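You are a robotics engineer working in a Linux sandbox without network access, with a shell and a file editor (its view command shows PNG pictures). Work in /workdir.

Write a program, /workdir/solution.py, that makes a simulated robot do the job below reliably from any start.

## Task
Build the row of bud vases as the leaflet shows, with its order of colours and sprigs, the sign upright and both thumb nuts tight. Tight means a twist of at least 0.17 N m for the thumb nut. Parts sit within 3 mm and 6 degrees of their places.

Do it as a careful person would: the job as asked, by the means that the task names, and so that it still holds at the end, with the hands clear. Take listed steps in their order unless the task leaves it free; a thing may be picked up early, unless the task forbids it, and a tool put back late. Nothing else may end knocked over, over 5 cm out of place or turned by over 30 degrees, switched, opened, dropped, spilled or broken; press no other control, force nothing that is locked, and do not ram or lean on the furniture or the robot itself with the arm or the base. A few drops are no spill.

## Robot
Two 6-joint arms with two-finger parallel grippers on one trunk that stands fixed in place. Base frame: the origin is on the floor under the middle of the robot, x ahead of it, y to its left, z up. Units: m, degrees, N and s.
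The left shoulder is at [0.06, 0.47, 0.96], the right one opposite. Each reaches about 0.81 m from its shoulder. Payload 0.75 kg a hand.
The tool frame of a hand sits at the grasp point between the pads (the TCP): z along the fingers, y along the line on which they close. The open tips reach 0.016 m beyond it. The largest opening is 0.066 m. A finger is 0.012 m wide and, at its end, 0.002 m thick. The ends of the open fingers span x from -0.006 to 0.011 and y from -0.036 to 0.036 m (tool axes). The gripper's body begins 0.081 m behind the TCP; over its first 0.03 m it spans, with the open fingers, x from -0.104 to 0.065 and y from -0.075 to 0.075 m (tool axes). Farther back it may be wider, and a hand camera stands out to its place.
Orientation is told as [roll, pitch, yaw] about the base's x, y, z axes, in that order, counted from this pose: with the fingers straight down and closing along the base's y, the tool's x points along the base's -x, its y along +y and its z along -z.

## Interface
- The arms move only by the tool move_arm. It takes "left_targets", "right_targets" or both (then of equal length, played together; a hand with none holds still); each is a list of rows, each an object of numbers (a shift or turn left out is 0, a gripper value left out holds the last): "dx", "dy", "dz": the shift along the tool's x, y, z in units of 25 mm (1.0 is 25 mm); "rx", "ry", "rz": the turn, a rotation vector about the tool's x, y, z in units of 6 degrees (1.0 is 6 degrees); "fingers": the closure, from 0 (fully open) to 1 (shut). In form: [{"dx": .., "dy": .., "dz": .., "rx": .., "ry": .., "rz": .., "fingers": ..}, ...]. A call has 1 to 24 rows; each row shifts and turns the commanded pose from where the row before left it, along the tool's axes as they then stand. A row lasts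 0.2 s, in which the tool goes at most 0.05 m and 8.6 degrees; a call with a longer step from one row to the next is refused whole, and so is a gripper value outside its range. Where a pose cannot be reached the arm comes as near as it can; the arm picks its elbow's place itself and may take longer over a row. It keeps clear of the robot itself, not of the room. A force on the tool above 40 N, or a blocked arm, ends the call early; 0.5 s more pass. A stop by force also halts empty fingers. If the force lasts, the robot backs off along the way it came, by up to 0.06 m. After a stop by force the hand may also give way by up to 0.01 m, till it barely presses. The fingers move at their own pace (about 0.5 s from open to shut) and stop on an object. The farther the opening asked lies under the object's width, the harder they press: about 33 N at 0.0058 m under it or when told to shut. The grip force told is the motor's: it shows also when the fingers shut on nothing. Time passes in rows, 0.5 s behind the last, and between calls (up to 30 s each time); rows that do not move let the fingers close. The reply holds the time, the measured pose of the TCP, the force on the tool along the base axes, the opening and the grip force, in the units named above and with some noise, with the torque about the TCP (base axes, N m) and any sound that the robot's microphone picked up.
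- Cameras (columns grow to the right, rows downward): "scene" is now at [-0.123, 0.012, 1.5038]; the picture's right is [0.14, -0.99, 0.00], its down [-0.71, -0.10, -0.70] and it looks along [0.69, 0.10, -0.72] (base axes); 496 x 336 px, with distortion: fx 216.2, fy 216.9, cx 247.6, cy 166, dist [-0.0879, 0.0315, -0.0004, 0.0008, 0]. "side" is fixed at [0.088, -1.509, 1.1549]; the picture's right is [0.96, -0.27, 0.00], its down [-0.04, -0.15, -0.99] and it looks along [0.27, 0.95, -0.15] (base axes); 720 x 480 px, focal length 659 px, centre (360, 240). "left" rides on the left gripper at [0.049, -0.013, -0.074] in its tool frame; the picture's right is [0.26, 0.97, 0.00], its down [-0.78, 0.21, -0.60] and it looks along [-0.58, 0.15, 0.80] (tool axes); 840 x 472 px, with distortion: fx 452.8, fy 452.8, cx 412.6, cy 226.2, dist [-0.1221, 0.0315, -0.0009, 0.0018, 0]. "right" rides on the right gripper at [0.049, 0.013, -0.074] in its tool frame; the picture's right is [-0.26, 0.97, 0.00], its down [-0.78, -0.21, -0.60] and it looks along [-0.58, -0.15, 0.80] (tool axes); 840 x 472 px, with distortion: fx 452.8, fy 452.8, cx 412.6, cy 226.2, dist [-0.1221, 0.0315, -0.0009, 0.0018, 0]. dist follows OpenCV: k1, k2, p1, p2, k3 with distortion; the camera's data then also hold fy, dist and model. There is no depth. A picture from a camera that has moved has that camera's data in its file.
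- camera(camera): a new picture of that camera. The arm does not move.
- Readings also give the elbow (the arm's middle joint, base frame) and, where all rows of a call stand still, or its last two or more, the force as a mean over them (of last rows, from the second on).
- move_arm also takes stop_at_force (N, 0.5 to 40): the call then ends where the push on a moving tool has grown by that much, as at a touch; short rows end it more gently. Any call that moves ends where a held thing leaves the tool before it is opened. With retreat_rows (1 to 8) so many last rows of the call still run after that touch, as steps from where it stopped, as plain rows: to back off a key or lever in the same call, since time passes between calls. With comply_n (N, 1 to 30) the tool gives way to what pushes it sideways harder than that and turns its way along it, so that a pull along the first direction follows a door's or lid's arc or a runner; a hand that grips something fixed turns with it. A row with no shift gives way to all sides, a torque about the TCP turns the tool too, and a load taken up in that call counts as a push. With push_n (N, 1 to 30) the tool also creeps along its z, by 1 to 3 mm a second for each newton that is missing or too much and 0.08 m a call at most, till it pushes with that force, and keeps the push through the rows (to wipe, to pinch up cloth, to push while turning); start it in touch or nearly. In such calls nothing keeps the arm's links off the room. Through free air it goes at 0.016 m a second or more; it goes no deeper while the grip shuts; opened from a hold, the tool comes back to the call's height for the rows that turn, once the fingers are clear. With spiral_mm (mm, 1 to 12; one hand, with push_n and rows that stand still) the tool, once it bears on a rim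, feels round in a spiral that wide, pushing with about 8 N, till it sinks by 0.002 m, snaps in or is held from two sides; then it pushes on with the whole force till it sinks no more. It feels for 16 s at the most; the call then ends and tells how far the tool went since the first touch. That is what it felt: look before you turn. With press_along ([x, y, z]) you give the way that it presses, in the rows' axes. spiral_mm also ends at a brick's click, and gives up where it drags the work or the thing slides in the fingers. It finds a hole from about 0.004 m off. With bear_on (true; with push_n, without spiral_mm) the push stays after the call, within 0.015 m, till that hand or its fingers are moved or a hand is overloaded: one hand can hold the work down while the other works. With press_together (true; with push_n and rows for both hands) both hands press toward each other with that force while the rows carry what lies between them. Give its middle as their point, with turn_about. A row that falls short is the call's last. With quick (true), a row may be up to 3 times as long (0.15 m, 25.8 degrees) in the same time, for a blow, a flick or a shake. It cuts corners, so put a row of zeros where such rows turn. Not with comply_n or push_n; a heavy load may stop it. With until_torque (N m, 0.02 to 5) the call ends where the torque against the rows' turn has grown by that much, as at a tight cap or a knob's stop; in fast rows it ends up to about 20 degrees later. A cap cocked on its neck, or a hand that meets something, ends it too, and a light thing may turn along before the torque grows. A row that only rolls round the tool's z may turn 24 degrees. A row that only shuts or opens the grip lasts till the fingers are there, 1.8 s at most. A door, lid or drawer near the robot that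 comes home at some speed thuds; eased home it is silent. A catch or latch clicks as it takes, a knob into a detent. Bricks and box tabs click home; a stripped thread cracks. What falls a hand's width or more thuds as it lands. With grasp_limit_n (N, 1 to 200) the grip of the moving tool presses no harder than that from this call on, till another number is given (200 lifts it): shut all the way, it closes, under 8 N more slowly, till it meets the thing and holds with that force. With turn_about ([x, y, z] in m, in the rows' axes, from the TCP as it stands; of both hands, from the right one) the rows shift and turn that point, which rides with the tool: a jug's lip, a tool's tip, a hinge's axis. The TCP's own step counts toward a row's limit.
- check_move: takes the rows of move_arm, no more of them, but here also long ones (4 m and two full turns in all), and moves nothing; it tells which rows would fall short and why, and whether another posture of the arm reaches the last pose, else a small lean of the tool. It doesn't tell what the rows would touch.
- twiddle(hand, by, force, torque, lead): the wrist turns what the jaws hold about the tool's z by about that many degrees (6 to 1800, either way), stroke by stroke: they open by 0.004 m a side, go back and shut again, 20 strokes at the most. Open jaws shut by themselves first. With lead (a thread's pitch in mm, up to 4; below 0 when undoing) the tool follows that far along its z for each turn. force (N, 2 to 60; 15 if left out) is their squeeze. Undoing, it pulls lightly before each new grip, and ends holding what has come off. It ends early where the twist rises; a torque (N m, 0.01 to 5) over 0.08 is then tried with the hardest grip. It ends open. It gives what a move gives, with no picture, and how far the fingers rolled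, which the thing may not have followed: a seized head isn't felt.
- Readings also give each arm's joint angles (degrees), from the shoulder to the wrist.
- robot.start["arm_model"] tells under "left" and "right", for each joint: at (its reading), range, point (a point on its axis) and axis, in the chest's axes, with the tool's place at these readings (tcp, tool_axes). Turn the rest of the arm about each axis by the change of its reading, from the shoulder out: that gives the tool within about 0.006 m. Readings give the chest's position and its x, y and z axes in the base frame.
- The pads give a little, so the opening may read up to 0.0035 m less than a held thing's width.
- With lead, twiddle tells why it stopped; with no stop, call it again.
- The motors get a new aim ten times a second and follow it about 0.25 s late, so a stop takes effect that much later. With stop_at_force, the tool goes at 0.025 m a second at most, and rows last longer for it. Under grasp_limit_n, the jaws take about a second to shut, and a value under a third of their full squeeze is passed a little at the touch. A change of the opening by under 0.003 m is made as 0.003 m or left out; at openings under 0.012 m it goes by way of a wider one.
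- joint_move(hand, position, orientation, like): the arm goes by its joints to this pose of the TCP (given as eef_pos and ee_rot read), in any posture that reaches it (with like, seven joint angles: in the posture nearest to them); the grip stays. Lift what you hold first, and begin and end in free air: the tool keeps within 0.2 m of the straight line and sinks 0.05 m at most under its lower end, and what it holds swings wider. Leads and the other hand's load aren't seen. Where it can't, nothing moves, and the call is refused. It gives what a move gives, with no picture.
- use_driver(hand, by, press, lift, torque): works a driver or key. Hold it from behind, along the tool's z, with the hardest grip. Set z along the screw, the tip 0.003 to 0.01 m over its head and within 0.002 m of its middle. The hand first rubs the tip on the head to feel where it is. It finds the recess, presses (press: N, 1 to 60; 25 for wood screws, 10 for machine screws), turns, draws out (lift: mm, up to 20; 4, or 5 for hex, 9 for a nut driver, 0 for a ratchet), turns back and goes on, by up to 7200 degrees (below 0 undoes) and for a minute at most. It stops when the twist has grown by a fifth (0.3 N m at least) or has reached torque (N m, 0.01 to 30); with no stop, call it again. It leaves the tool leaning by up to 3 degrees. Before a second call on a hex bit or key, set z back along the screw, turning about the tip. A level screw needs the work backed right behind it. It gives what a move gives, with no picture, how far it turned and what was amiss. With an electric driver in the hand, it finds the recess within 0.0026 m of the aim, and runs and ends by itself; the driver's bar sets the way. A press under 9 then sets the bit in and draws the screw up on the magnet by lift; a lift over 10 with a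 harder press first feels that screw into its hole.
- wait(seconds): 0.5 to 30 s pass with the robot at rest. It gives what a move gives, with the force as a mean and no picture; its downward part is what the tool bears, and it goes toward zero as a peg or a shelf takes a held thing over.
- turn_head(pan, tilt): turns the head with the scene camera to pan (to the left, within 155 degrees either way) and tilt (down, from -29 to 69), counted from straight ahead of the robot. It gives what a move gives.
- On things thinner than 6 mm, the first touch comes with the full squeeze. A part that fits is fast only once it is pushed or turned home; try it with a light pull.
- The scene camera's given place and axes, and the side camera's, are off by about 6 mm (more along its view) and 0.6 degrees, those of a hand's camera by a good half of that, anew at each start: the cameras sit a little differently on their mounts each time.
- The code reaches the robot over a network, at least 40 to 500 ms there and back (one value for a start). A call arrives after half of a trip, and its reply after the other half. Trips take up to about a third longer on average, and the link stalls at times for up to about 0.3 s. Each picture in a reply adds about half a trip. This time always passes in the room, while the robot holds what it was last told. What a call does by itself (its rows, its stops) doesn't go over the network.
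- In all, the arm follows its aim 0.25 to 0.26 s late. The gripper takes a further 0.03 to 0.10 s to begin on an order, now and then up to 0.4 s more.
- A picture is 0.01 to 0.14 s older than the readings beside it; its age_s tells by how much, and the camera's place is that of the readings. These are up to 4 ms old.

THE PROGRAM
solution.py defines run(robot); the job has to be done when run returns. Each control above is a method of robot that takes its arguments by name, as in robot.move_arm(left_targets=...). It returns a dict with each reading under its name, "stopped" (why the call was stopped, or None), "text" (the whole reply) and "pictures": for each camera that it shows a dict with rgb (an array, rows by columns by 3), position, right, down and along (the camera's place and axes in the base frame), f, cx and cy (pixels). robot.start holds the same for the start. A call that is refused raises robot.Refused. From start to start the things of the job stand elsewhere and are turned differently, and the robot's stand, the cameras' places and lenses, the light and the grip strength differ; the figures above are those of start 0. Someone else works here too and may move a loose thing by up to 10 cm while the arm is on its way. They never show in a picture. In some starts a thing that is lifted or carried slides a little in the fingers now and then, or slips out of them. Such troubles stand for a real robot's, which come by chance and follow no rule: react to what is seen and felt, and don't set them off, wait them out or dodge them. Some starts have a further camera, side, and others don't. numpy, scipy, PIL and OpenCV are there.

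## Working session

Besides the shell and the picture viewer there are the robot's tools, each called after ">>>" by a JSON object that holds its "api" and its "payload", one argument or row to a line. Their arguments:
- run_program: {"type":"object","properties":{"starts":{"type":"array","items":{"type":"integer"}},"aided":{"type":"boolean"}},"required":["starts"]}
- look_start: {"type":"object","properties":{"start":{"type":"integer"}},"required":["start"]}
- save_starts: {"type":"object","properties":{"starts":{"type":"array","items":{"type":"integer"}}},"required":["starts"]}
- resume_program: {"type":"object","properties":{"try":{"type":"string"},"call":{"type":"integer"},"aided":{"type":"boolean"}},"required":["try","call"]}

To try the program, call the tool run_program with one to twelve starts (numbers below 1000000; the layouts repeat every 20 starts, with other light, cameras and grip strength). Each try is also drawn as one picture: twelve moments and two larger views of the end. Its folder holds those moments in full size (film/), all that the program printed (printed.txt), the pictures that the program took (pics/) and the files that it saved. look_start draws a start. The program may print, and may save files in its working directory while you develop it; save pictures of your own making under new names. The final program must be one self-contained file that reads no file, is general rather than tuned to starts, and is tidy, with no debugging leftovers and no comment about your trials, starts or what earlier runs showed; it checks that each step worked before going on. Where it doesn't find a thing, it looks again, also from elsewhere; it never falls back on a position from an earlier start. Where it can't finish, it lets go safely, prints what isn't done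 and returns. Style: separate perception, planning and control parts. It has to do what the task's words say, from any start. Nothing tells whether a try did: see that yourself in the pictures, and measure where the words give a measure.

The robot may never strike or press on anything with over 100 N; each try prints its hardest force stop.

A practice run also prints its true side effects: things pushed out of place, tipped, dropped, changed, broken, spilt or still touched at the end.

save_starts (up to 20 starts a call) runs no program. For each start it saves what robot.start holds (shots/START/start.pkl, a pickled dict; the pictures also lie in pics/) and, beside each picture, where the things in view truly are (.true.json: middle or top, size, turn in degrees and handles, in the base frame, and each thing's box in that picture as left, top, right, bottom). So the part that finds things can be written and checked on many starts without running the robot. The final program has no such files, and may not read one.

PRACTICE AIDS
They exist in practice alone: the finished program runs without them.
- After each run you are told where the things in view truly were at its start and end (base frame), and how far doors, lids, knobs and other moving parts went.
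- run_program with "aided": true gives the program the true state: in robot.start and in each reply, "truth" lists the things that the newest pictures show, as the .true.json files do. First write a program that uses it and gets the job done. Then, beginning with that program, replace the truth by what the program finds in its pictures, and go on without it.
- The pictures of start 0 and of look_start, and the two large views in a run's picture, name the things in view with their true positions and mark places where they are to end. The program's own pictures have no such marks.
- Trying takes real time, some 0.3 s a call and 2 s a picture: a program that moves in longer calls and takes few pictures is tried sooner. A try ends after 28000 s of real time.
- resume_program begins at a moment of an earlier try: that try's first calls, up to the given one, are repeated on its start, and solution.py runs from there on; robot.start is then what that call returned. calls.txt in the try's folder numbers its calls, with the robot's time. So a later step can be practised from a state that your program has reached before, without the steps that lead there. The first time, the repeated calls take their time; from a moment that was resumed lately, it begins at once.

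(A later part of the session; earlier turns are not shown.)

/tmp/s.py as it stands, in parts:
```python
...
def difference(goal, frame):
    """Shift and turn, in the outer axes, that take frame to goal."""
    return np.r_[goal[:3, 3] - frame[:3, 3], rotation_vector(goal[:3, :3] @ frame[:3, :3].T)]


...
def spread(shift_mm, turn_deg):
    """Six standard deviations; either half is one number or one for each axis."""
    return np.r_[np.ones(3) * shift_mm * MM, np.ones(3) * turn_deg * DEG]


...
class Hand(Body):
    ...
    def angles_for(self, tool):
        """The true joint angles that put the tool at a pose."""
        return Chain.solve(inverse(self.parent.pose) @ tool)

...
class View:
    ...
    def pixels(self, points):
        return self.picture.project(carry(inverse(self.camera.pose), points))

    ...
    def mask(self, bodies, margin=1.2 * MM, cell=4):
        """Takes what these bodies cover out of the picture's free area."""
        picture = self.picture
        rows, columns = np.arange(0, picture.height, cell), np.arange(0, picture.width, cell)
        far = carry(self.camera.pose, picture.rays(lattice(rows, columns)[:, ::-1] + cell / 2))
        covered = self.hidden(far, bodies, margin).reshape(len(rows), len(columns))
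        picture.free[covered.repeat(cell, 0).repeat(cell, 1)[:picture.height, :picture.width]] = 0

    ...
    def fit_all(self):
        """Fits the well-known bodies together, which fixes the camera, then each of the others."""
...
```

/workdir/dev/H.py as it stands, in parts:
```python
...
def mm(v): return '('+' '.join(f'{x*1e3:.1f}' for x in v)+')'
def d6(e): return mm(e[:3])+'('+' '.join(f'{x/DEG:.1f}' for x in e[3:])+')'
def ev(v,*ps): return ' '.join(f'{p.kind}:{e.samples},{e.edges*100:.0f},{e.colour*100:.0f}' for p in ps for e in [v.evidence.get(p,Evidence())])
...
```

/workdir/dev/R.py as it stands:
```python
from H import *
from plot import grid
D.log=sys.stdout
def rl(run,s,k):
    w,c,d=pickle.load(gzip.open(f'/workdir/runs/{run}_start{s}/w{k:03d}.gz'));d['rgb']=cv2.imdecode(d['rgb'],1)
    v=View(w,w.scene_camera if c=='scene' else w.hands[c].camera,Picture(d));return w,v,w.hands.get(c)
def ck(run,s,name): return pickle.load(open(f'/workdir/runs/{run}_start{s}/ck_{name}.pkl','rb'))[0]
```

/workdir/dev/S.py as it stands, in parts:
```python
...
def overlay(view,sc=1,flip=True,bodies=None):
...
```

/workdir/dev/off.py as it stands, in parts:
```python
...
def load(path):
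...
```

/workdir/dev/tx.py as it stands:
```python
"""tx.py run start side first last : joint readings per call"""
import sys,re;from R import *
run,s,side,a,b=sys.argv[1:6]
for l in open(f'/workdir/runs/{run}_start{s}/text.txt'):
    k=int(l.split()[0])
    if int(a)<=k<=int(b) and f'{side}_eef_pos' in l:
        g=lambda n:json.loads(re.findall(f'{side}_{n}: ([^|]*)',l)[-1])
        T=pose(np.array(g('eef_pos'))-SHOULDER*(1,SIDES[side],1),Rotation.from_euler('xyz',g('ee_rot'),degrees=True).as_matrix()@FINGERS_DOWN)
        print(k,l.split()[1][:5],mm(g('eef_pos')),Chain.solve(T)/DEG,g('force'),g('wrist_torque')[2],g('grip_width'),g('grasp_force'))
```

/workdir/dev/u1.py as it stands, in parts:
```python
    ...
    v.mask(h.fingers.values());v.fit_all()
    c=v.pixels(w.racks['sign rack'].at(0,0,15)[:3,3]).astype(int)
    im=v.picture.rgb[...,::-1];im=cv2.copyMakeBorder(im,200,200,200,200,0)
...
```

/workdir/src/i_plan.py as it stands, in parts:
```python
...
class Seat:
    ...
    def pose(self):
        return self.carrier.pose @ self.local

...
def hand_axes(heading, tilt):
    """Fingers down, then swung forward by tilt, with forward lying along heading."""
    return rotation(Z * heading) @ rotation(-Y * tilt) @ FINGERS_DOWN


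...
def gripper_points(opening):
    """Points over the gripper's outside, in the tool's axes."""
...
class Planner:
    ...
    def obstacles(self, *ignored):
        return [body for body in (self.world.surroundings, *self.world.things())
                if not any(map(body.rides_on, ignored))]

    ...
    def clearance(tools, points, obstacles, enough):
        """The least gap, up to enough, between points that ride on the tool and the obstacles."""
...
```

View /workdir/dev/m.png

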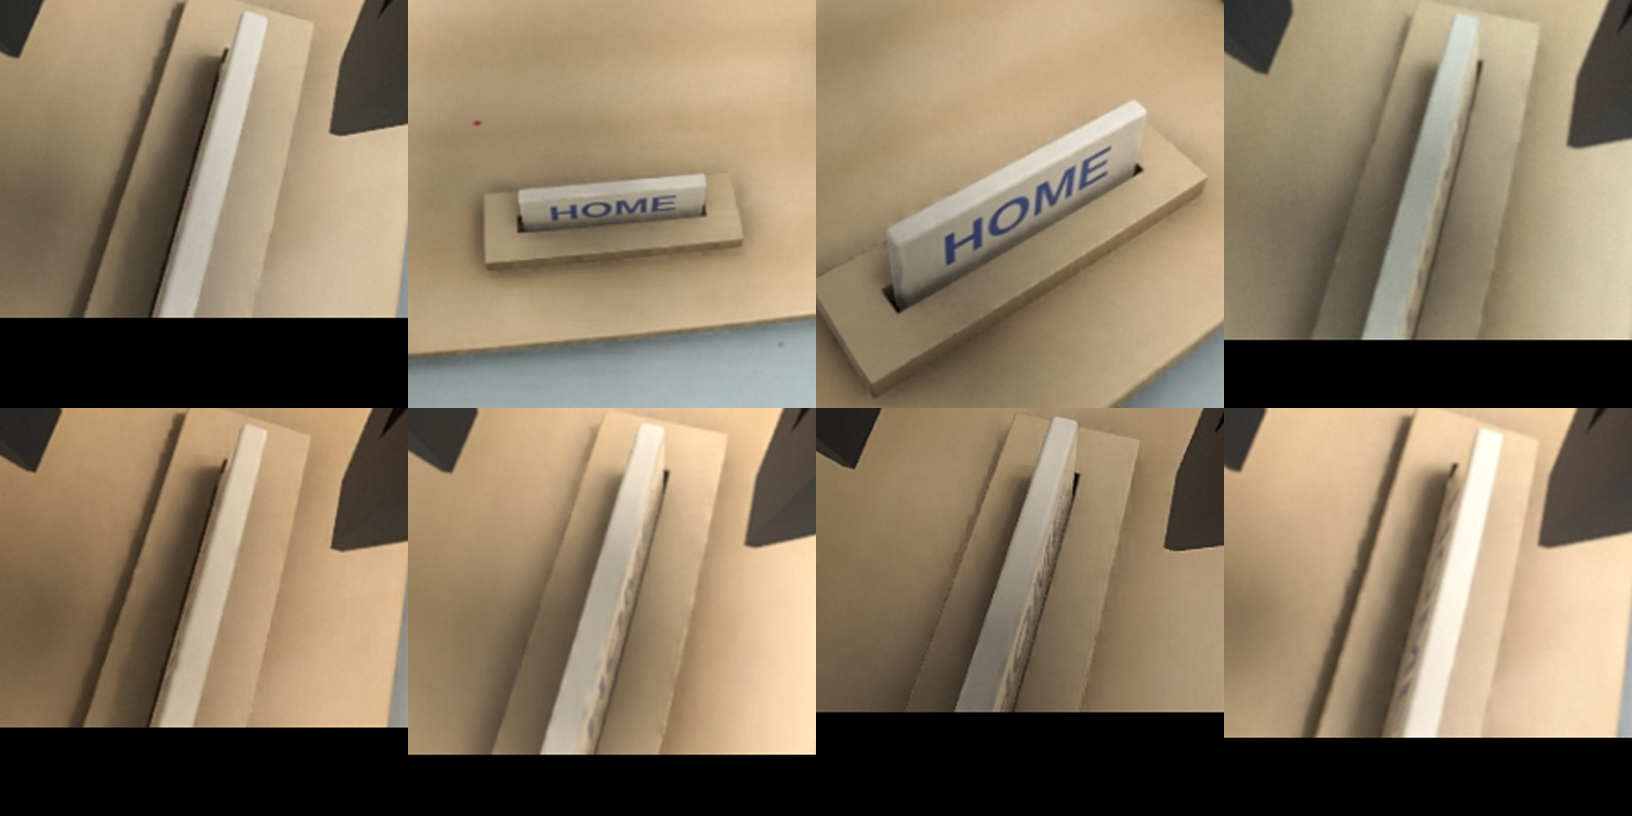

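```bash
cd /workdir; awk '/^== x299/{f=1} /^== s11/{f=0} f' runs/022_start5/log.txt | grep -v '^  v' | grep -v hold | awk '{printf "%s;", $0} /in \(/{print ""}' | sed 's/  */ /g' | cut -c1-260; cd dev; python3 tx.py 022 5 left 320 350
```

```text
== x299 call 299 t 590.2;examined sign (403.9 345.2 752.6)(-0.2 5.5 0.9) [Evidence(samples=124, edges=0.532903926834529, colour=0.9362442536187274), Evidence(samples=116, edges=0.623917130491422, colour=0.856100257899309)];sign left tilt 0 (403.9 345.2 752.6);
 at (13.6 1.8); wiggle (13.3 2.0); at (8.7 1.3); at (4.6 0.3); wiggle (4.2 1.2); at (4.6 0.5); wiggle (4.5 1.1); in (4.4 1.5);
 at (10.4 0.9); at (4.7 0.6); wiggle (4.1 1.2); at (4.5 0.6); wiggle (4.1 1.1); in (4.6 0.7);
 at (11.6 1.1); at (4.5 1.5); wiggle (4.1 0.8); at (4.3 1.1); wiggle (4.0 1.0); in (4.6 1.1);
 at (13.1 1.4); wiggle (13.0 1.9); at (7.5 2.0); at (4.4 0.2); wiggle (4.0 0.9); at (4.3 1.0); wiggle (4.0 0.8); in (4.1 1.1);
 at (12.6 2.6); wiggle (12.6 2.8); at (8.5 1.1); at (3.8 1.2); wiggle (3.3 1.7); at (3.5 1.4); wiggle (3.1 1.8); in (3.6 1.2);
 at (12.3 1.5); at (5.0 1.7); wiggle (3.2 0.4); at (3.4 0.8); wiggle (3.2 0.6); at (3.2 0.8); wiggle (2.8 0.8); in (3.0 0.6);
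 at (12.0 0.9); at (3.3 1.0); wiggle (2.7 0.4); at (2.8 0.5); wiggle (2.5 0.9); in (2.8 2.0);
SETBACK set the sign the sign did not enter its place 428;== x428 call 428 t 811.6; at (9.9 0.5); wiggle (7.6 1.0); at (7.2 1.9); wiggle (6.7 1.7); at (6.7 2.0); wiggle (6.3 1.9); at (4.6 1.4); in (2.1 2.5);
 released (0.3 0.1 -0.0)(-0.1 4.4 0.3) Evidence(samples=102, edges=0.7805871388188492, colour=0.860900633564901);
321 move_ (460.5 167.5 928.8) [-35.67  30.47  71.11  -3.6   77.18  55.43] [-10.8, 8.6, -0.7] -0.1 0.0048 16.7
322 move_ (418.9 11.8 827.2) [-51.32  53.08  49.67  -1.86  73.3   39.42] [-3.0, 3.7, 2.6] -0.08 0.0048 16.7
324 move_ (419.4 11.3 814.3) [-51.28  53.88  50.65  -1.98  71.21  39.24] [-0.3, -1.2, 2.9] -0.03 0.0046 16.3
325 move_ (419.4 12.0 813.3) [-51.27  54.09  50.43  -1.86  71.53  39.22] [-6.4, 6.4, -2.2] -0.11 0.0046 16.8
326 move_ (419.5 12.1 814.0) [-51.25  53.68  51.1   -1.9   70.9   39.15] [13.2, -16.3, -4.1] -0.05 0.0046 16.3
327 move_ (420.1 12.1 814.6) [-51.22  53.96  50.44  -1.84  71.51  39.16] [-9.5, 10.5, 1.2] 0.13 0.0046 17.1
328 move_ (420.6 11.8 808.6) [-51.25  54.58  50.4   -1.7   70.94  39.1 ] [8.3, -10.2, 5.9] 0.0 0.0048 16.6
329 move_ (420.8 11.7 808.5) [-51.25  54.37  50.84  -1.68  70.43  39.2 ] [5.7, -7.3, 11.8] -0.04 0.0048 17.2
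330 move_ (420.2 12.0 808.7) [-51.23  54.17  51.21  -1.81  70.24  39.06] [11.1, -14.9, -0.4] -0.11 0.0046 17.0
331 move_ (420.8 11.3 808.5) [-51.23  54.18  51.24  -1.8   69.93  39.25] [-13.1, 15.0, 7.0] 0.15 0.0048 17.1
332 move_ (420.1 12.1 808.6) [-51.2   54.33  50.9   -1.91  70.6   39.12] [11.0, -15.2, -1.0] -0.09 0.0046 16.4
334 move_ (421.2 10.6 820.6) [-51.16  53.84  49.5   -2.04  72.33  39.34] [6.7, -8.2, -4.6] 0.09 0.0046 16.6
336 move_ (421.9 10.8 817.6) [-51.19  53.53  50.73  -1.75  70.8   39.14] [11.8, -16.1, -2.6] -0.07 0.0046 15.6
337 move_ (421.1 11.1 817.2) [-51.19  53.96  49.93  -1.89  71.79  39.19] [-12.4, 14.7, 3.8] 0.0 0.0046 16.3
338 move_ (421.3 11.0 817.4) [-51.18  54.    49.82  -1.88  71.86  38.98] [11.9, -14.4, -1.1] -0.14 0.0046 16.9
339 move_ (421.3 11.1 817.4) [-51.17  53.84  50.12  -1.89  71.58  39.3 ] [11.7, -15.6, -0.5] 0.08 0.0046 16.3
340 move_ (421.3 11.1 817.2) [-51.16  53.64  50.57  -1.93  71.11  39.23] [9.7, -11.7, 4.4] -0.12 0.0046 16.5
341 move_ (420.8 11.2 817.1) [-51.22  53.61  50.64  -1.86  71.15  39.15] [-0.6, 2.5, 5.1] -0.12 0.0046 16.7
342 move_ (420.9 11.1 816.9) [-51.22  53.66  50.59  -1.85  71.15  38.95] [0.2, 1.2, 10.5] -0.16 0.0046 16.3
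343 move_ (419.2 12.6 812.0) [-51.21  53.99  50.87  -2.    71.15  39.03] [7.7, -10.7, -4.0] -0.1 0.0046 16.6
344 move_ (419.7 11.8 808.1) [-51.23  54.29  51.09  -1.97  70.37  39.02] [-6.3, 7.5, 6.1] 0.0 0.0046 16.4
345 move_ (420.9 11.3 807.7) [-51.17  54.38  51.    -1.96  70.09  39.26] [-4.3, 5.3, 8.7] 0.11 0.0048 16.6
346 move_ (420.2 11.8 808.1) [-51.23  54.05  51.57  -1.87  69.78  39.09] [10.4, -14.1, -0.3] -0.12 0.0046 16.1
347 move_ (420.8 11.6 808.0) [-51.2   54.07  51.56  -1.85  69.63  39.  ] [-9.5, 12.2, 6.7] 0.0 0.0048 16.2
348 move_ (419.6 11.4 808.1) [-51.21  54.35  50.97  -2.13  70.41  39.18] [9.5, -12.9, -1.5] -0.06 0.0046 16.0
350 move_ (419.7 11.8 818.3) [-51.16  53.3   51.01  -2.17  71.2   39.21] [4.3, -6.5, -5.2] -0.09 0.0046 16.3
```

```bash
cd /workdir/dev; cat > u2.py <<'E'
from R import *
ims=[]
for s,k in ((5,80),(5,81),(4,76),(5,2),(5,3),(9,3)):
    w,v,h=rl('022',s,k)
    w.sign.located=False
    v.mask(h.fingers.values());v.fit_all()
    w.put(w.sign,w.racks['sign rack'],np.eye(4),spread(.01,.01));v.fit([w.sign])
    c=v.pixels(w.racks['sign rack'].at(0,0,15)[:3,3]);r=130 if k>10 else 65;sc=260/r
    im=overlay(v,sc,False,[w.sign,w.racks['sign rack']]);im=cv2.copyMakeBorder(im,300,300,300,300,0);c=(c*sc).astype(int)+300
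    ims.append(im[c[1]-220:c[1]+220,c[0]-260:c[0]+260][::-1,::-1])
    print(s,k,ev(v,w.sign,w.racks['sign rack']))
cv2.imwrite('m.png',np.vstack([np.hstack(ims[:3]),np.hstack(ims[3:])]))
E
python3 u2.py
```

```text
5 80 sign:67,25,83 rack:131,53,50
5 81 sign:116,21,67 rack:216,53,50
4 76 sign:104,67,79 rack:111,82,50
5 2 sign:21,89,50 rack:43,86,50
5 3 sign:74,75,74 rack:142,60,50
9 3 sign:73,14,82 rack:144,56,50
```

View /workdir/dev/m.png

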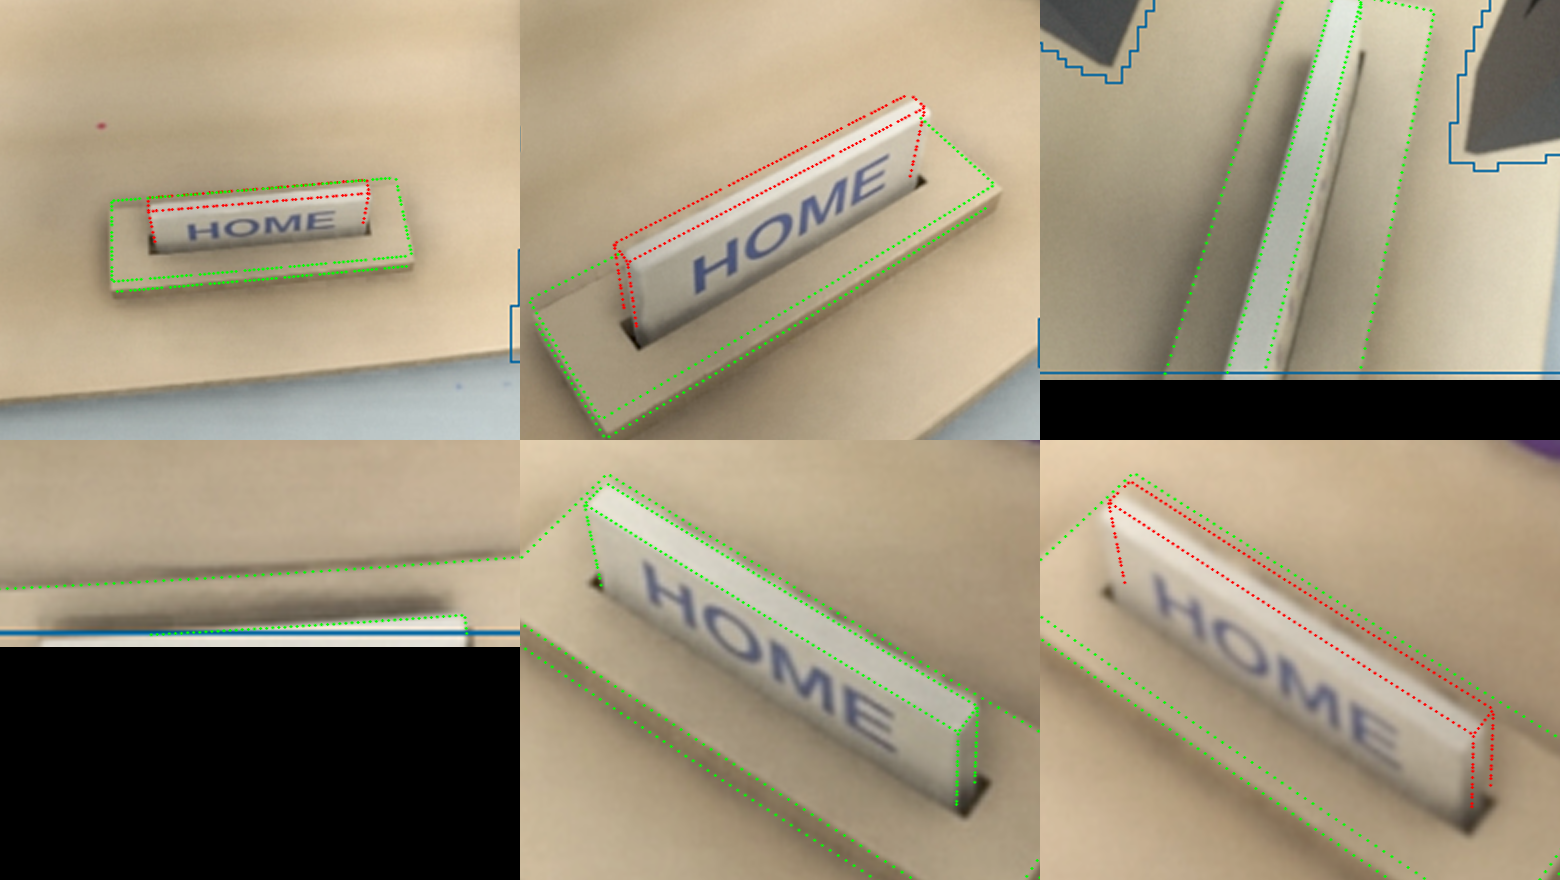

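```bash
cd /workdir; for s in 4 5 6 7 8; do echo "--- $s"; awk '/^== s8/{f=1} /^== s6/{f=0} f' runs/022_start$s/log.txt | grep -v '^  v' | grep -v friction| sed 's/move_arm the torque grew/TQ/; s/  */ /g' | cut -c1-120; done
```

```text
--- 4
== s8 call 534 t 1127.3
 stroke (3.8 0.7) (1.1 -0.8 19.6) 0.023 nut:141,78,55
 stroke (3.1 0.7) (-0.1 -0.0 19.4) 0.023 nut:141,77,69
 stroke (2.2 0.8) (0.8 0.3 19.5) 0.0221 nut:140,79,72
 stroke (1.4 0.8) (1.9 -0.0 19.2) 0.0228 nut:141,78,72
#576 move_arm stopped in row 12 (right hand): the torque grew by the amount asked; the commanded pose is now the measure
 twists [ 0. -0.03 0.13 0.22 0.28] 0.0221
 gap (0.9 0.8)
== s7 call 586 t 1260.2
 stroke (3.6 0.4) (1.2 0.1 19.0) 0.0225 nut:147,79,73
 stroke (2.9 0.5) (0.0 0.7 20.2) 0.023 nut:145,81,76
 stroke (2.0 0.5) (1.4 -0.4 18.5) 0.023 nut:139,75,66
 stroke (1.5 0.5) (2.0 0.3 19.9) 0.0223 nut:142,76,72
#632 move_arm stopped in row 4 (left hand): the torque grew by the amount asked; the commanded pose is now the measured 
 twists [ 0. -0.1 0.15 0.26] 0.0221
 gap (1.2 0.4)
--- 5
== s8 call 635 t 1317.2
 stroke (3.8 0.7) (0.9 -0.6 19.4) 0.0229 nut:146,78,68
 stroke (3.1 0.7) (0.9 -0.9 19.2) 0.0232 nut:144,77,68
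 stroke (2.4 0.8) (1.0 -0.5 20.2) 0.0226 nut:143,78,71
 stroke (1.4 0.8) (2.6 -0.9 17.9) 0.0226 nut:142,75,70
#675 move_arm stopped in row 12 (right hand): the torque grew by the amount asked; the commanded pose is now the measure
 twists [0. 0.07 0.09 0.29] 0.0221
 gap (0.9 0.8)
== s7 call 684 t 1449.0
 stroke (3.1 0.7) (-0.1 -0.3 19.7) 0.0229 nut:147,79,65
 stroke (2.4 0.7) (1.0 0.6 20.3) 0.0222 nut:143,75,69
 stroke (1.7 0.6) (0.1 0.3 18.9) 0.0229 nut:144,79,70
 stroke (1.4 0.6) (1.0 -0.1 19.4) 0.0231 nut:145,79,69
#730 move_arm stopped in row 7 (left hand): the torque grew by the amount asked; the commanded pose is now the measured 
 twists [ 0. -0.09 0.12 0.25 0.13 0.13 0.1 0.15 0.12 0.1 ] 0.0231
 gap (1.0 0.7)
--- 6
== s8 call 585 t 1359.4
 stroke (3.7 0.4) (0.3 0.4 21.0) 0.0231 nut:146,77,53
 stroke (2.9 0.4) (0.3 0.6 19.6) 0.0232 nut:142,74,74
 stroke (2.0 0.4) (0.3 -1.0 19.8) 0.0226 nut:142,72,71
 stroke (1.2 0.4) (0.8 -0.6 19.6) 0.0228 nut:145,72,77
#630 move_arm stopped in row 11 (right hand): the torque grew by the amount asked; the commanded pose is now the measure
 twists [ 0. -0.17 0.16 0.24 0.35] 0.0223
 gap (1.0 0.3)
== s7 call 640 t 1513.6
 stroke (3.7 0.5) (1.1 0.2 18.7) 0.0231 nut:141,78,60
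 stroke (3.1 0.5) (0.5 1.2 19.6) 0.0223 nut:139,78,64
 stroke (2.3 0.4) (-0.1 0.1 19.9) 0.0231 nut:138,77,65
 stroke (2.1 0.4) (1.1 0.7 19.1) 0.0232 nut:138,73,65
#682 move_arm stopped in row 5 (left hand): the torque grew by the amount asked; the commanded pose is now the measured 
 twists [ 0. -0.07 0.08 0.11 0.12 0.15 0.08 0.12 0.07 0.06] 0.0232
 stroke (1.2 0.4) (1.3 0.4 18.9) 0.0223 nut:140,76,68
#699 move_arm stopped in row 3 (left hand): the torque grew by the amount asked; the commanded pose is now the measured 
 twists [0. 0.02 0.18 0.25 0.32] 0.0223
 gap (0.9 0.6)
--- 7
== s8 call 477 t 1054.0
 stroke (3.9 0.5) (-0.1 1.1 20.0) 0.023 nut:148,81,66
 stroke (3.2 0.5) (-0.3 1.0 19.9) 0.0228 nut:141,80,87
 stroke (2.2 0.5) (-0.4 -0.2 18.8) 0.0216 nut:141,75,73
 stroke (1.4 0.5) (2.5 -0.7 20.4) 0.0228 nut:142,76,76
#525 move_arm stopped in row 11 (right hand): the torque grew by the amount asked; the commanded pose is now the measure
 twists [ 0. -0.16 0.01 0.15 0.27] 0.022
 gap (1.1 0.4)
== s7 call 535 t 1193.3
 stroke (3.4 0.2) (0.3 0.1 20.3) 0.0232 nut:140,81,60
 stroke (2.8 0.2) (1.0 0.0 19.7) 0.0226 nut:139,80,66
 stroke (2.1 0.2) (1.3 0.3 20.3) 0.0224 nut:139,74,62
 stroke (1.3 0.2) (0.1 0.1 20.1) 0.0228 nut:139,78,69
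#579 move_arm stopped in row 4 (left hand): the torque grew by the amount asked; the commanded pose is now the measured 
 twists [ 0. -0.09 0.09 0.2 0.13 0.15 0.11 0.12 0.08 0.15] 0.0226
 gap (1.0 0.2)
--- 8
== s8 call 468 t 974.1
 stroke (3.6 0.5) (1.0 0.1 19.1) 0.0228 nut:142,76,56
 stroke (2.8 0.5) (0.7 -0.2 19.0) 0.0228 nut:138,73,65
 stroke (2.0 0.6) (0.4 0.1 20.1) 0.023 nut:138,69,61
 stroke (1.4 0.6) (1.4 0.3 18.8) 0.023 nut:139,65,62
#513 move_arm stopped in row 20 (right hand): the torque grew by the amount asked; the commanded pose is now the measure
 twists [0. 0.08 0.12 0.22 0.24 0.24 0.23 0.22 0.22 0.25] 0.0216
 gap (1.0 0.6)
== s7 call 528 t 1117.1
 stroke (3.6 0.5) (1.0 -1.0 17.5) 0.023 nut:150,82,65
 stroke (3.1 0.5) (0.3 0.5 19.9) 0.023 nut:145,78,66
 stroke (2.4 0.6) (1.9 0.2 19.0) 0.0221 nut:144,79,67
 stroke (2.2 0.6) (0.9 0.3 19.0) 0.0228 nut:146,80,71
#572 move_arm stopped in row 9 (left hand): the torque grew by the amount asked; the commanded pose is now the measured 
 twists [ 0. -0.19 0.12 0.18 0.1 0.18 0.19 0.14 0.21 0.13] 0.0221
 gap (1.0 0.5)
```

```bash
cd /workdir; ls shots/0 shots/0/pics; python3 - <<'E'
import json,glob
for s in range(20):
    t=json.load(open(glob.glob(f'/workdir/shots/{s}/pics/*scene.true.json')[0]))
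    if s==0: print(str(t)[:1500])
    L=t if isinstance(t,list) else t.get('things')
    print(s,[(x.get('middle') or x.get('top'),x.get('turn')) for x in L if 'rail' in x['name'] or 'base' in x['name']])
E
```

```text
shots/0:
pics
start.pkl

shots/0/pics:
000_left.json
000_left.png
000_left.true.json
000_right.json
000_right.png
000_right.true.json
000_scene.json
000_scene.png
000_scene.true.json
000_side.json
000_side.png
000_side.true.json
{'time_s': 0.0, 'things': [{'name': 'vase stand base', 'centre': [0.457, 0.022, 0.761], 'size': [0.4, 0.09, 0.024], 'yaw': -90.0, 'tilt': 0, 'foot_top_z': [0.749, 0.773], 'box': [216, 176, 311, 206]}, {'name': 'square post', 'centre': [0.492, -0.243, 0.799], 'size': [0.018, 0.018, 0.1], 'yaw': -90.0, 'tilt': 0, 'foot_top_z': [0.749, 0.849], 'box': [322, 176, 331, 191]}, {'name': 'square post', 'centre': [0.492, -0.323, 0.799], 'size': [0.018, 0.018, 0.1], 'yaw': -90.0, 'tilt': 0, 'foot_top_z': [0.749, 0.849], 'box': [340, 179, 350, 194]}, {'name': 'red bud vase', 'centre': [0.582, 0.277, 0.796], 'size': [0.04, 0.04, 0.094], 'yaw': -90.0, 'tilt': 0, 'foot_top_z': [0.749, 0.843], 'box': [208, 150, 218, 168]}, {'name': 'money plant sprig', 'centre': [0.656, -0.235, 0.835], 'size': [0.038, 0.036, 0.172], 'yaw': -90.0, 'tilt': 3, 'foot_top_z': [0.748, 0.922], 'box': [320, 136, 330, 160]}, {'name': 'orange bud vase', 'centre': [0.497, 0.277, 0.796], 'size': [0.04, 0.04, 0.094], 'yaw': -40.0, 'tilt': 0, 'foot_top_z': [0.749, 0.843], 'box': [203, 162, 213, 182]}, {'name': 'yellow silk flower', 'centre': [0.58, -0.231, 0.824], 'size': [0.038, 0.036, 0.15], 'yaw': -90.0, 'tilt': 3, 'foot_top_z': [0.748, 0.9], 'box': [321, 150, 332, 171]}, {'name': 'white bud vase', 'centre': [0.582, 0.342, 0.796], 'size': [0.04, 0.04, 0.094], 'yaw': 10.0, 'tilt':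 0, 'foot_top_z': [0.749, 0.843], 'box': [195, 148, 205, 167]}, {'name': 'money plant sprig', 'centre': [0.656, -0.295, 0.835], 'size': [0.038
0 [(None, None), (None, None)]
1 [(None, None), (None, None)]
2 [(None, None), (None, None)]
3 [(None, None), (None, None)]
4 [(None, None), (None, None)]
5 [(None, None), (None, None)]
6 [(None, None), (None, None)]
7 [(None, None), (None, None)]
8 [(None, None), (None, None)]
9 [(None, None), (None, None)]
10 [(None, None), (None, None)]
11 [(None, None), (None, None)]
12 [(None, None), (None, None)]
13 [(None, None), (None, None)]
14 [(None, None), (None, None)]
15 [(None, None), (None, None)]
16 [(None, None), (None, None)]
17 [(None, None), (None, None)]
18 [(None, None), (None, None)]
19 [(None, None), (None, None)]
```

```bash
cd /workdir; python3 - <<'E'
import json,glob
for s in range(20):
    L=json.load(open(glob.glob(f'/workdir/shots/{s}/pics/*scene.true.json')[0]))['things']
    print(s,[(x['centre'],x['yaw']) for x in L if 'rail' in x['name'] or 'base' in x['name']])
E
```

```text
0 [([0.457, 0.022, 0.761], -90.0), ([0.587, 0.022, 0.768], -90.0)]
1 [([0.457, 0.022, 0.761], -90.0), ([0.587, 0.022, 0.768], -90.0)]
2 [([0.457, 0.022, 0.761], -90.0), ([0.587, 0.022, 0.768], -90.0)]
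3 [([0.457, 0.022, 0.761], -90.0), ([0.587, 0.022, 0.768], -90.0)]
4 [([0.457, 0.022, 0.761], -90.0), ([0.587, 0.022, 0.768], -90.0)]
5 [([0.457, 0.022, 0.761], -90.0), ([0.587, 0.022, 0.768], -90.0)]
6 [([0.457, 0.022, 0.761], -90.0), ([0.587, 0.022, 0.768], -90.0)]
7 [([0.457, 0.022, 0.761], -90.0), ([0.587, 0.022, 0.768], -90.0)]
8 [([0.457, 0.022, 0.761], -90.0), ([0.587, 0.022, 0.768], -90.0)]
9 [([0.457, 0.022, 0.761], -90.0), ([0.587, 0.022, 0.768], -90.0)]
10 [([0.457, 0.022, 0.761], -90.0), ([0.587, 0.022, 0.768], -90.0)]
11 [([0.45, 0.024, 0.761], -90.0), ([0.58, 0.024, 0.768], -90.0)]
12 [([0.448, 0.025, 0.761], -90.0), ([0.578, 0.025, 0.768], -90.0)]
13 [([0.457, 0.022, 0.761], -90.0), ([0.587, 0.022, 0.768], -90.0)]
14 [([0.457, 0.022, 0.761], -90.0), ([0.587, 0.022, 0.768], -90.0)]
15 [([0.457, 0.022, 0.761], -90.0), ([0.587, 0.022, 0.768], -90.0)]
16 [([0.449, 0.017, 0.761], -91.0), ([0.579, 0.015, 0.768], -91.0)]
17 [([0.441, 0.018, 0.761], -89.0), ([0.571, 0.02, 0.768], -89.0)]
18 [([0.457, 0.022, 0.761], -90.0), ([0.587, 0.022, 0.768], -90.0)]
19 [([0.457, 0.022, 0.761], -90.0), ([0.587, 0.022, 0.768], -90.0)]
```

>>> {"api": "save_starts", "payload": {
  "starts": [31,32,36,37,40,41,111,212,316,417,1005,2013]
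}}

```text
shots/31: start.pkl, pics/000_scene.true.json, pics/000_right.true.json, pics/000_left.true.json, pics/000_side.true.json
shots/32: start.pkl, pics/000_scene.true.json, pics/000_right.true.json, pics/000_left.true.json, pics/000_side.true.json
shots/36: start.pkl, pics/000_scene.true.json, pics/000_right.true.json, pics/000_left.true.json, pics/000_side.true.json
shots/37: start.pkl, pics/000_scene.true.json, pics/000_right.true.json, pics/000_left.true.json, pics/000_side.true.json
shots/40: start.pkl, pics/000_scene.true.json, pics/000_right.true.json, pics/000_left.true.json, pics/000_side.true.json
shots/41: start.pkl, pics/000_scene.true.json, pics/000_right.true.json, pics/000_left.true.json, pics/000_side.true.json
shots/111: start.pkl, pics/000_scene.true.json, pics/000_right.true.json, pics/000_left.true.json, pics/000_side.true.json
shots/212: start.pkl, pics/000_scene.true.json, pics/000_right.true.json, pics/000_left.true.json, pics/000_side.true.json
shots/316: start.pkl, pics/000_scene.true.json, pics/000_right.true.json, pics/000_left.true.json, pics/000_side.true.json
shots/417: start.pkl, pics/000_scene.true.json, pics/000_right.true.json, pics/000_left.true.json, pics/000_side.true.json
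shots/1005: start.pkl, pics/000_scene.true.json, pics/000_right.true.json, pics/000_left.true.json, pics/000_side.true.json
shots/2013: start.pkl, pics/000_scene.true.json, pics/000_right.true.json, pics/000_left.true.json, pics/000_side.true.json
```

```bash
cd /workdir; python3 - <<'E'
import json,glob
for s in [31, 32, 36, 37, 40, 41, 111, 212, 316, 417, 1005, 2013]:
    L=json.load(open(glob.glob(f'/workdir/shots/{s}/pics/*scene.true.json')[0]))['things']
    print(s,[(x['centre'],x['yaw']) for x in L if 'rail' in x['name'] or 'base' in x['name']])
E
```

```text
31 [([0.45, 0.024, 0.761], -90.0), ([0.58, 0.024, 0.768], -90.0)]
32 [([0.448, 0.025, 0.761], -90.0), ([0.578, 0.025, 0.768], -90.0)]
36 [([0.449, 0.017, 0.761], -91.0), ([0.579, 0.015, 0.768], -91.0)]
37 [([0.441, 0.018, 0.761], -89.0), ([0.571, 0.02, 0.768], -89.0)]
40 [([0.457, 0.022, 0.761], -90.0), ([0.587, 0.022, 0.768], -90.0)]
41 [([0.457, 0.022, 0.761], -90.0), ([0.587, 0.022, 0.768], -90.0)]
111 [([0.45, 0.024, 0.761], -90.0), ([0.58, 0.024, 0.768], -90.0)]
212 [([0.448, 0.025, 0.761], -90.0), ([0.578, 0.025, 0.768], -90.0)]
316 [([0.449, 0.017, 0.761], -91.0), ([0.579, 0.015, 0.768], -91.0)]
417 [([0.441, 0.018, 0.761], -89.0), ([0.571, 0.02, 0.768], -89.0)]
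1005 [([0.457, 0.022, 0.761], -90.0), ([0.587, 0.022, 0.768], -90.0)]
2013 [([0.457, 0.022, 0.761], -90.0), ([0.587, 0.022, 0.768], -90.0)]
```

```bash
cd /workdir/dev; cat > u3.py <<'E'
from R import *
for s in (4,5,6,7,8):
    j=ck('022',s,'s11');w=j.world;p=j.scout.planner;seat=j.steps[0][1].args[1]
    print(s,'stands',[mm(h.parent.position-h.shoulder) for h in w.hands.values()],'tray',mm(w.tray.position),'rail',d6(difference(w.rail.local,np.eye(4))),'elbow off',[round(h.errors[2]/DEG,1) for h in w.hands.values()])
    w.put(w.rail,w.tray,pose((.05,0,.014)),spread(.1,.1))
    h=w.hands['left'];pts=gripper_points(.054);obs=p.obstacles(w.rail)
    for y in (0,54,108):
        out=[]
        for tilt in (20,30,35,40,45,50,55):
            tool=pose(np.array((0,y,8))*MM,hand_axes(270*DEG,tilt*DEG))@pose(-PAD)
            a=w.rail.pose@tool;b=seat.pose@tool
            out.append(f"{tilt}: {h.angles_for(a)[2]/DEG:.0f}/{h.angles_for(b)[4]/DEG:.0f} {p.clearance([a],pts,obs,.012)*1e3:.0f}/{p.clearance([b],pts,obs,.012)*1e3:.0f}")
        print('   ',y,' | '.join(out))
E
python3 u3.py
```

```text
4 stands ['(-4.5 2.6 -1.8)', '(3.1 -2.4 -0.8)'] tray (536.2 20.8 748.1) rail (57.4 -4.9 -0.1)(0.0 0.0 -0.5) elbow off [np.float64(-0.5), np.float64(-0.1)]
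    0 20: 11/66 12/12 | 30: 11/54 12/12 | 35: 11/50 12/12 | 40: 11/47 12/10 | 45: 11/45 12/11 | 50: 11/45 12/9 | 55: 20/45 5/2
    54 20: 11/59 12/12 | 30: 11/51 12/12 | 35: 27/48 12/12 | 40: 34/47 12/10 | 45: 39/46 12/11 | 50: 42/46 12/9 | 55: 44/48 12/2
    108 20: 30/56 0/12 | 30: 43/50 -0/12 | 35: 47/48 -0/12 | 40: 50/48 -0/12 | 45: 52/48 -0/12 | 50: 54/49 -0/12 | 55: 55/52 -0/12
5 stands ['(3.1 -1.0 -1.6)', '(-3.1 -3.6 0.9)'] tray (534.5 27.5 748.7) rail (57.6 -0.6 -0.1)(0.0 0.0 -0.4) elbow off [np.float64(0.2), np.float64(-0.0)]
    0 20: 11/62 12/12 | 30: 11/52 12/12 | 35: 11/48 12/12 | 40: 17/45 12/10 | 45: 29/44 12/11 | 50: 34/43 12/9 | 55: 38/44 5/2
    54 20: 11/57 12/12 | 30: 35/49 12/12 | 35: 41/47 12/12 | 40: 45/45 12/10 | 45: 49/45 12/11 | 50: 51/46 12/9 | 55: 53/48 12/2
    108 20: 43/54 1/12 | 30: 52/48 0/12 | 35: 55/47 -0/12 | 40: 58/47 -0/12 | 45: 60/47 -0/12 | 50: 61/49 -0/12 | 55: 62/51 -0/12
6 stands ['(-2.4 -2.1 -0.7)', '(-1.9 -1.9 -2.0)'] tray (535.0 21.6 747.7) rail (57.4 -0.4 -0.0)(0.0 0.0 -0.2) elbow off [np.float64(-0.0), np.float64(-0.5)]
    0 20: 11/64 12/12 | 30: 11/53 12/12 | 35: 11/49 12/12 | 40: 11/47 12/10 | 45: 11/45 12/10 | 50: 22/45 12/9 | 55: 28/45 5/1
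    54 20: 11/58 12/12 | 30: 24/51 12/12 | 35: 33/48 12/12 | 40: 39/46 12/10 | 45: 43/46 12/11 | 50: 45/47 12/9 | 55: 47/48 12/2
    108 20: 36/55 0/12 | 30: 46/50 -0/12 | 35: 50/48 -0/12 | 40: 53/48 -0/12 | 45: 55/48 -0/12 | 50: 56/50 -0/12 | 55: 57/52 -0/12
7 stands ['(3.3 -1.1 0.9)', '(-0.5 -1.7 1.9)'] tray (534.2 22.2 749.6) rail (57.7 -4.1 -0.1)(0.0 0.0 -0.3) elbow off [np.float64(-0.1), np.float64(0.2)]
    0 20: 11/63 12/12 | 30: 11/52 12/12 | 35: 11/48 12/12 | 40: 11/45 12/10 | 45: 24/44 12/10 | 50: 31/43 12/9 | 55: 35/44 5/1
    54 20: 11/57 12/12 | 30: 32/49 12/12 | 35: 39/47 12/12 | 40: 44/45 12/10 | 45: 47/45 12/11 | 50: 50/45 12/9 | 55: 51/47 12/2
    108 20: 41/54 1/12 | 30: 50/48 0/12 | 35: 54/47 -0/12 | 40: 56/46 -0/12 | 45: 58/47 -0/12 | 50: 60/49 -0/12 | 55: 61/51 -0/12
8 stands ['(-3.8 1.9 -0.4)', '(5.4 1.3 0.8)'] tray (538.8 20.6 747.6) rail (50.3 0.1 14.0)(0.0 0.0 -0.0) elbow off [np.float64(-0.4), np.float64(0.0)]
    0 20: 11/66 12/12 | 30: 11/55 12/12 | 35: 11/51 12/12 | 40: 11/48 12/10 | 45: 11/46 12/10 | 50: 11/45 12/9 | 55: 11/46 5/1
    54 20: 11/59 12/12 | 30: 11/51 12/12 | 35: 24/49 12/12 | 40: 32/47 12/10 | 45: 37/47 12/11 | 50: 40/47 12/9 | 55: 42/49 12/2
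    108 20: 28/56 1/12 | 30: 41/50 0/12 | 35: 45/49 -0/12 | 40: 48/48 -0/12 | 45: 51/49 -0/12 | 50: 52/50 -0/12 | 55: 54/52 -0/12
```

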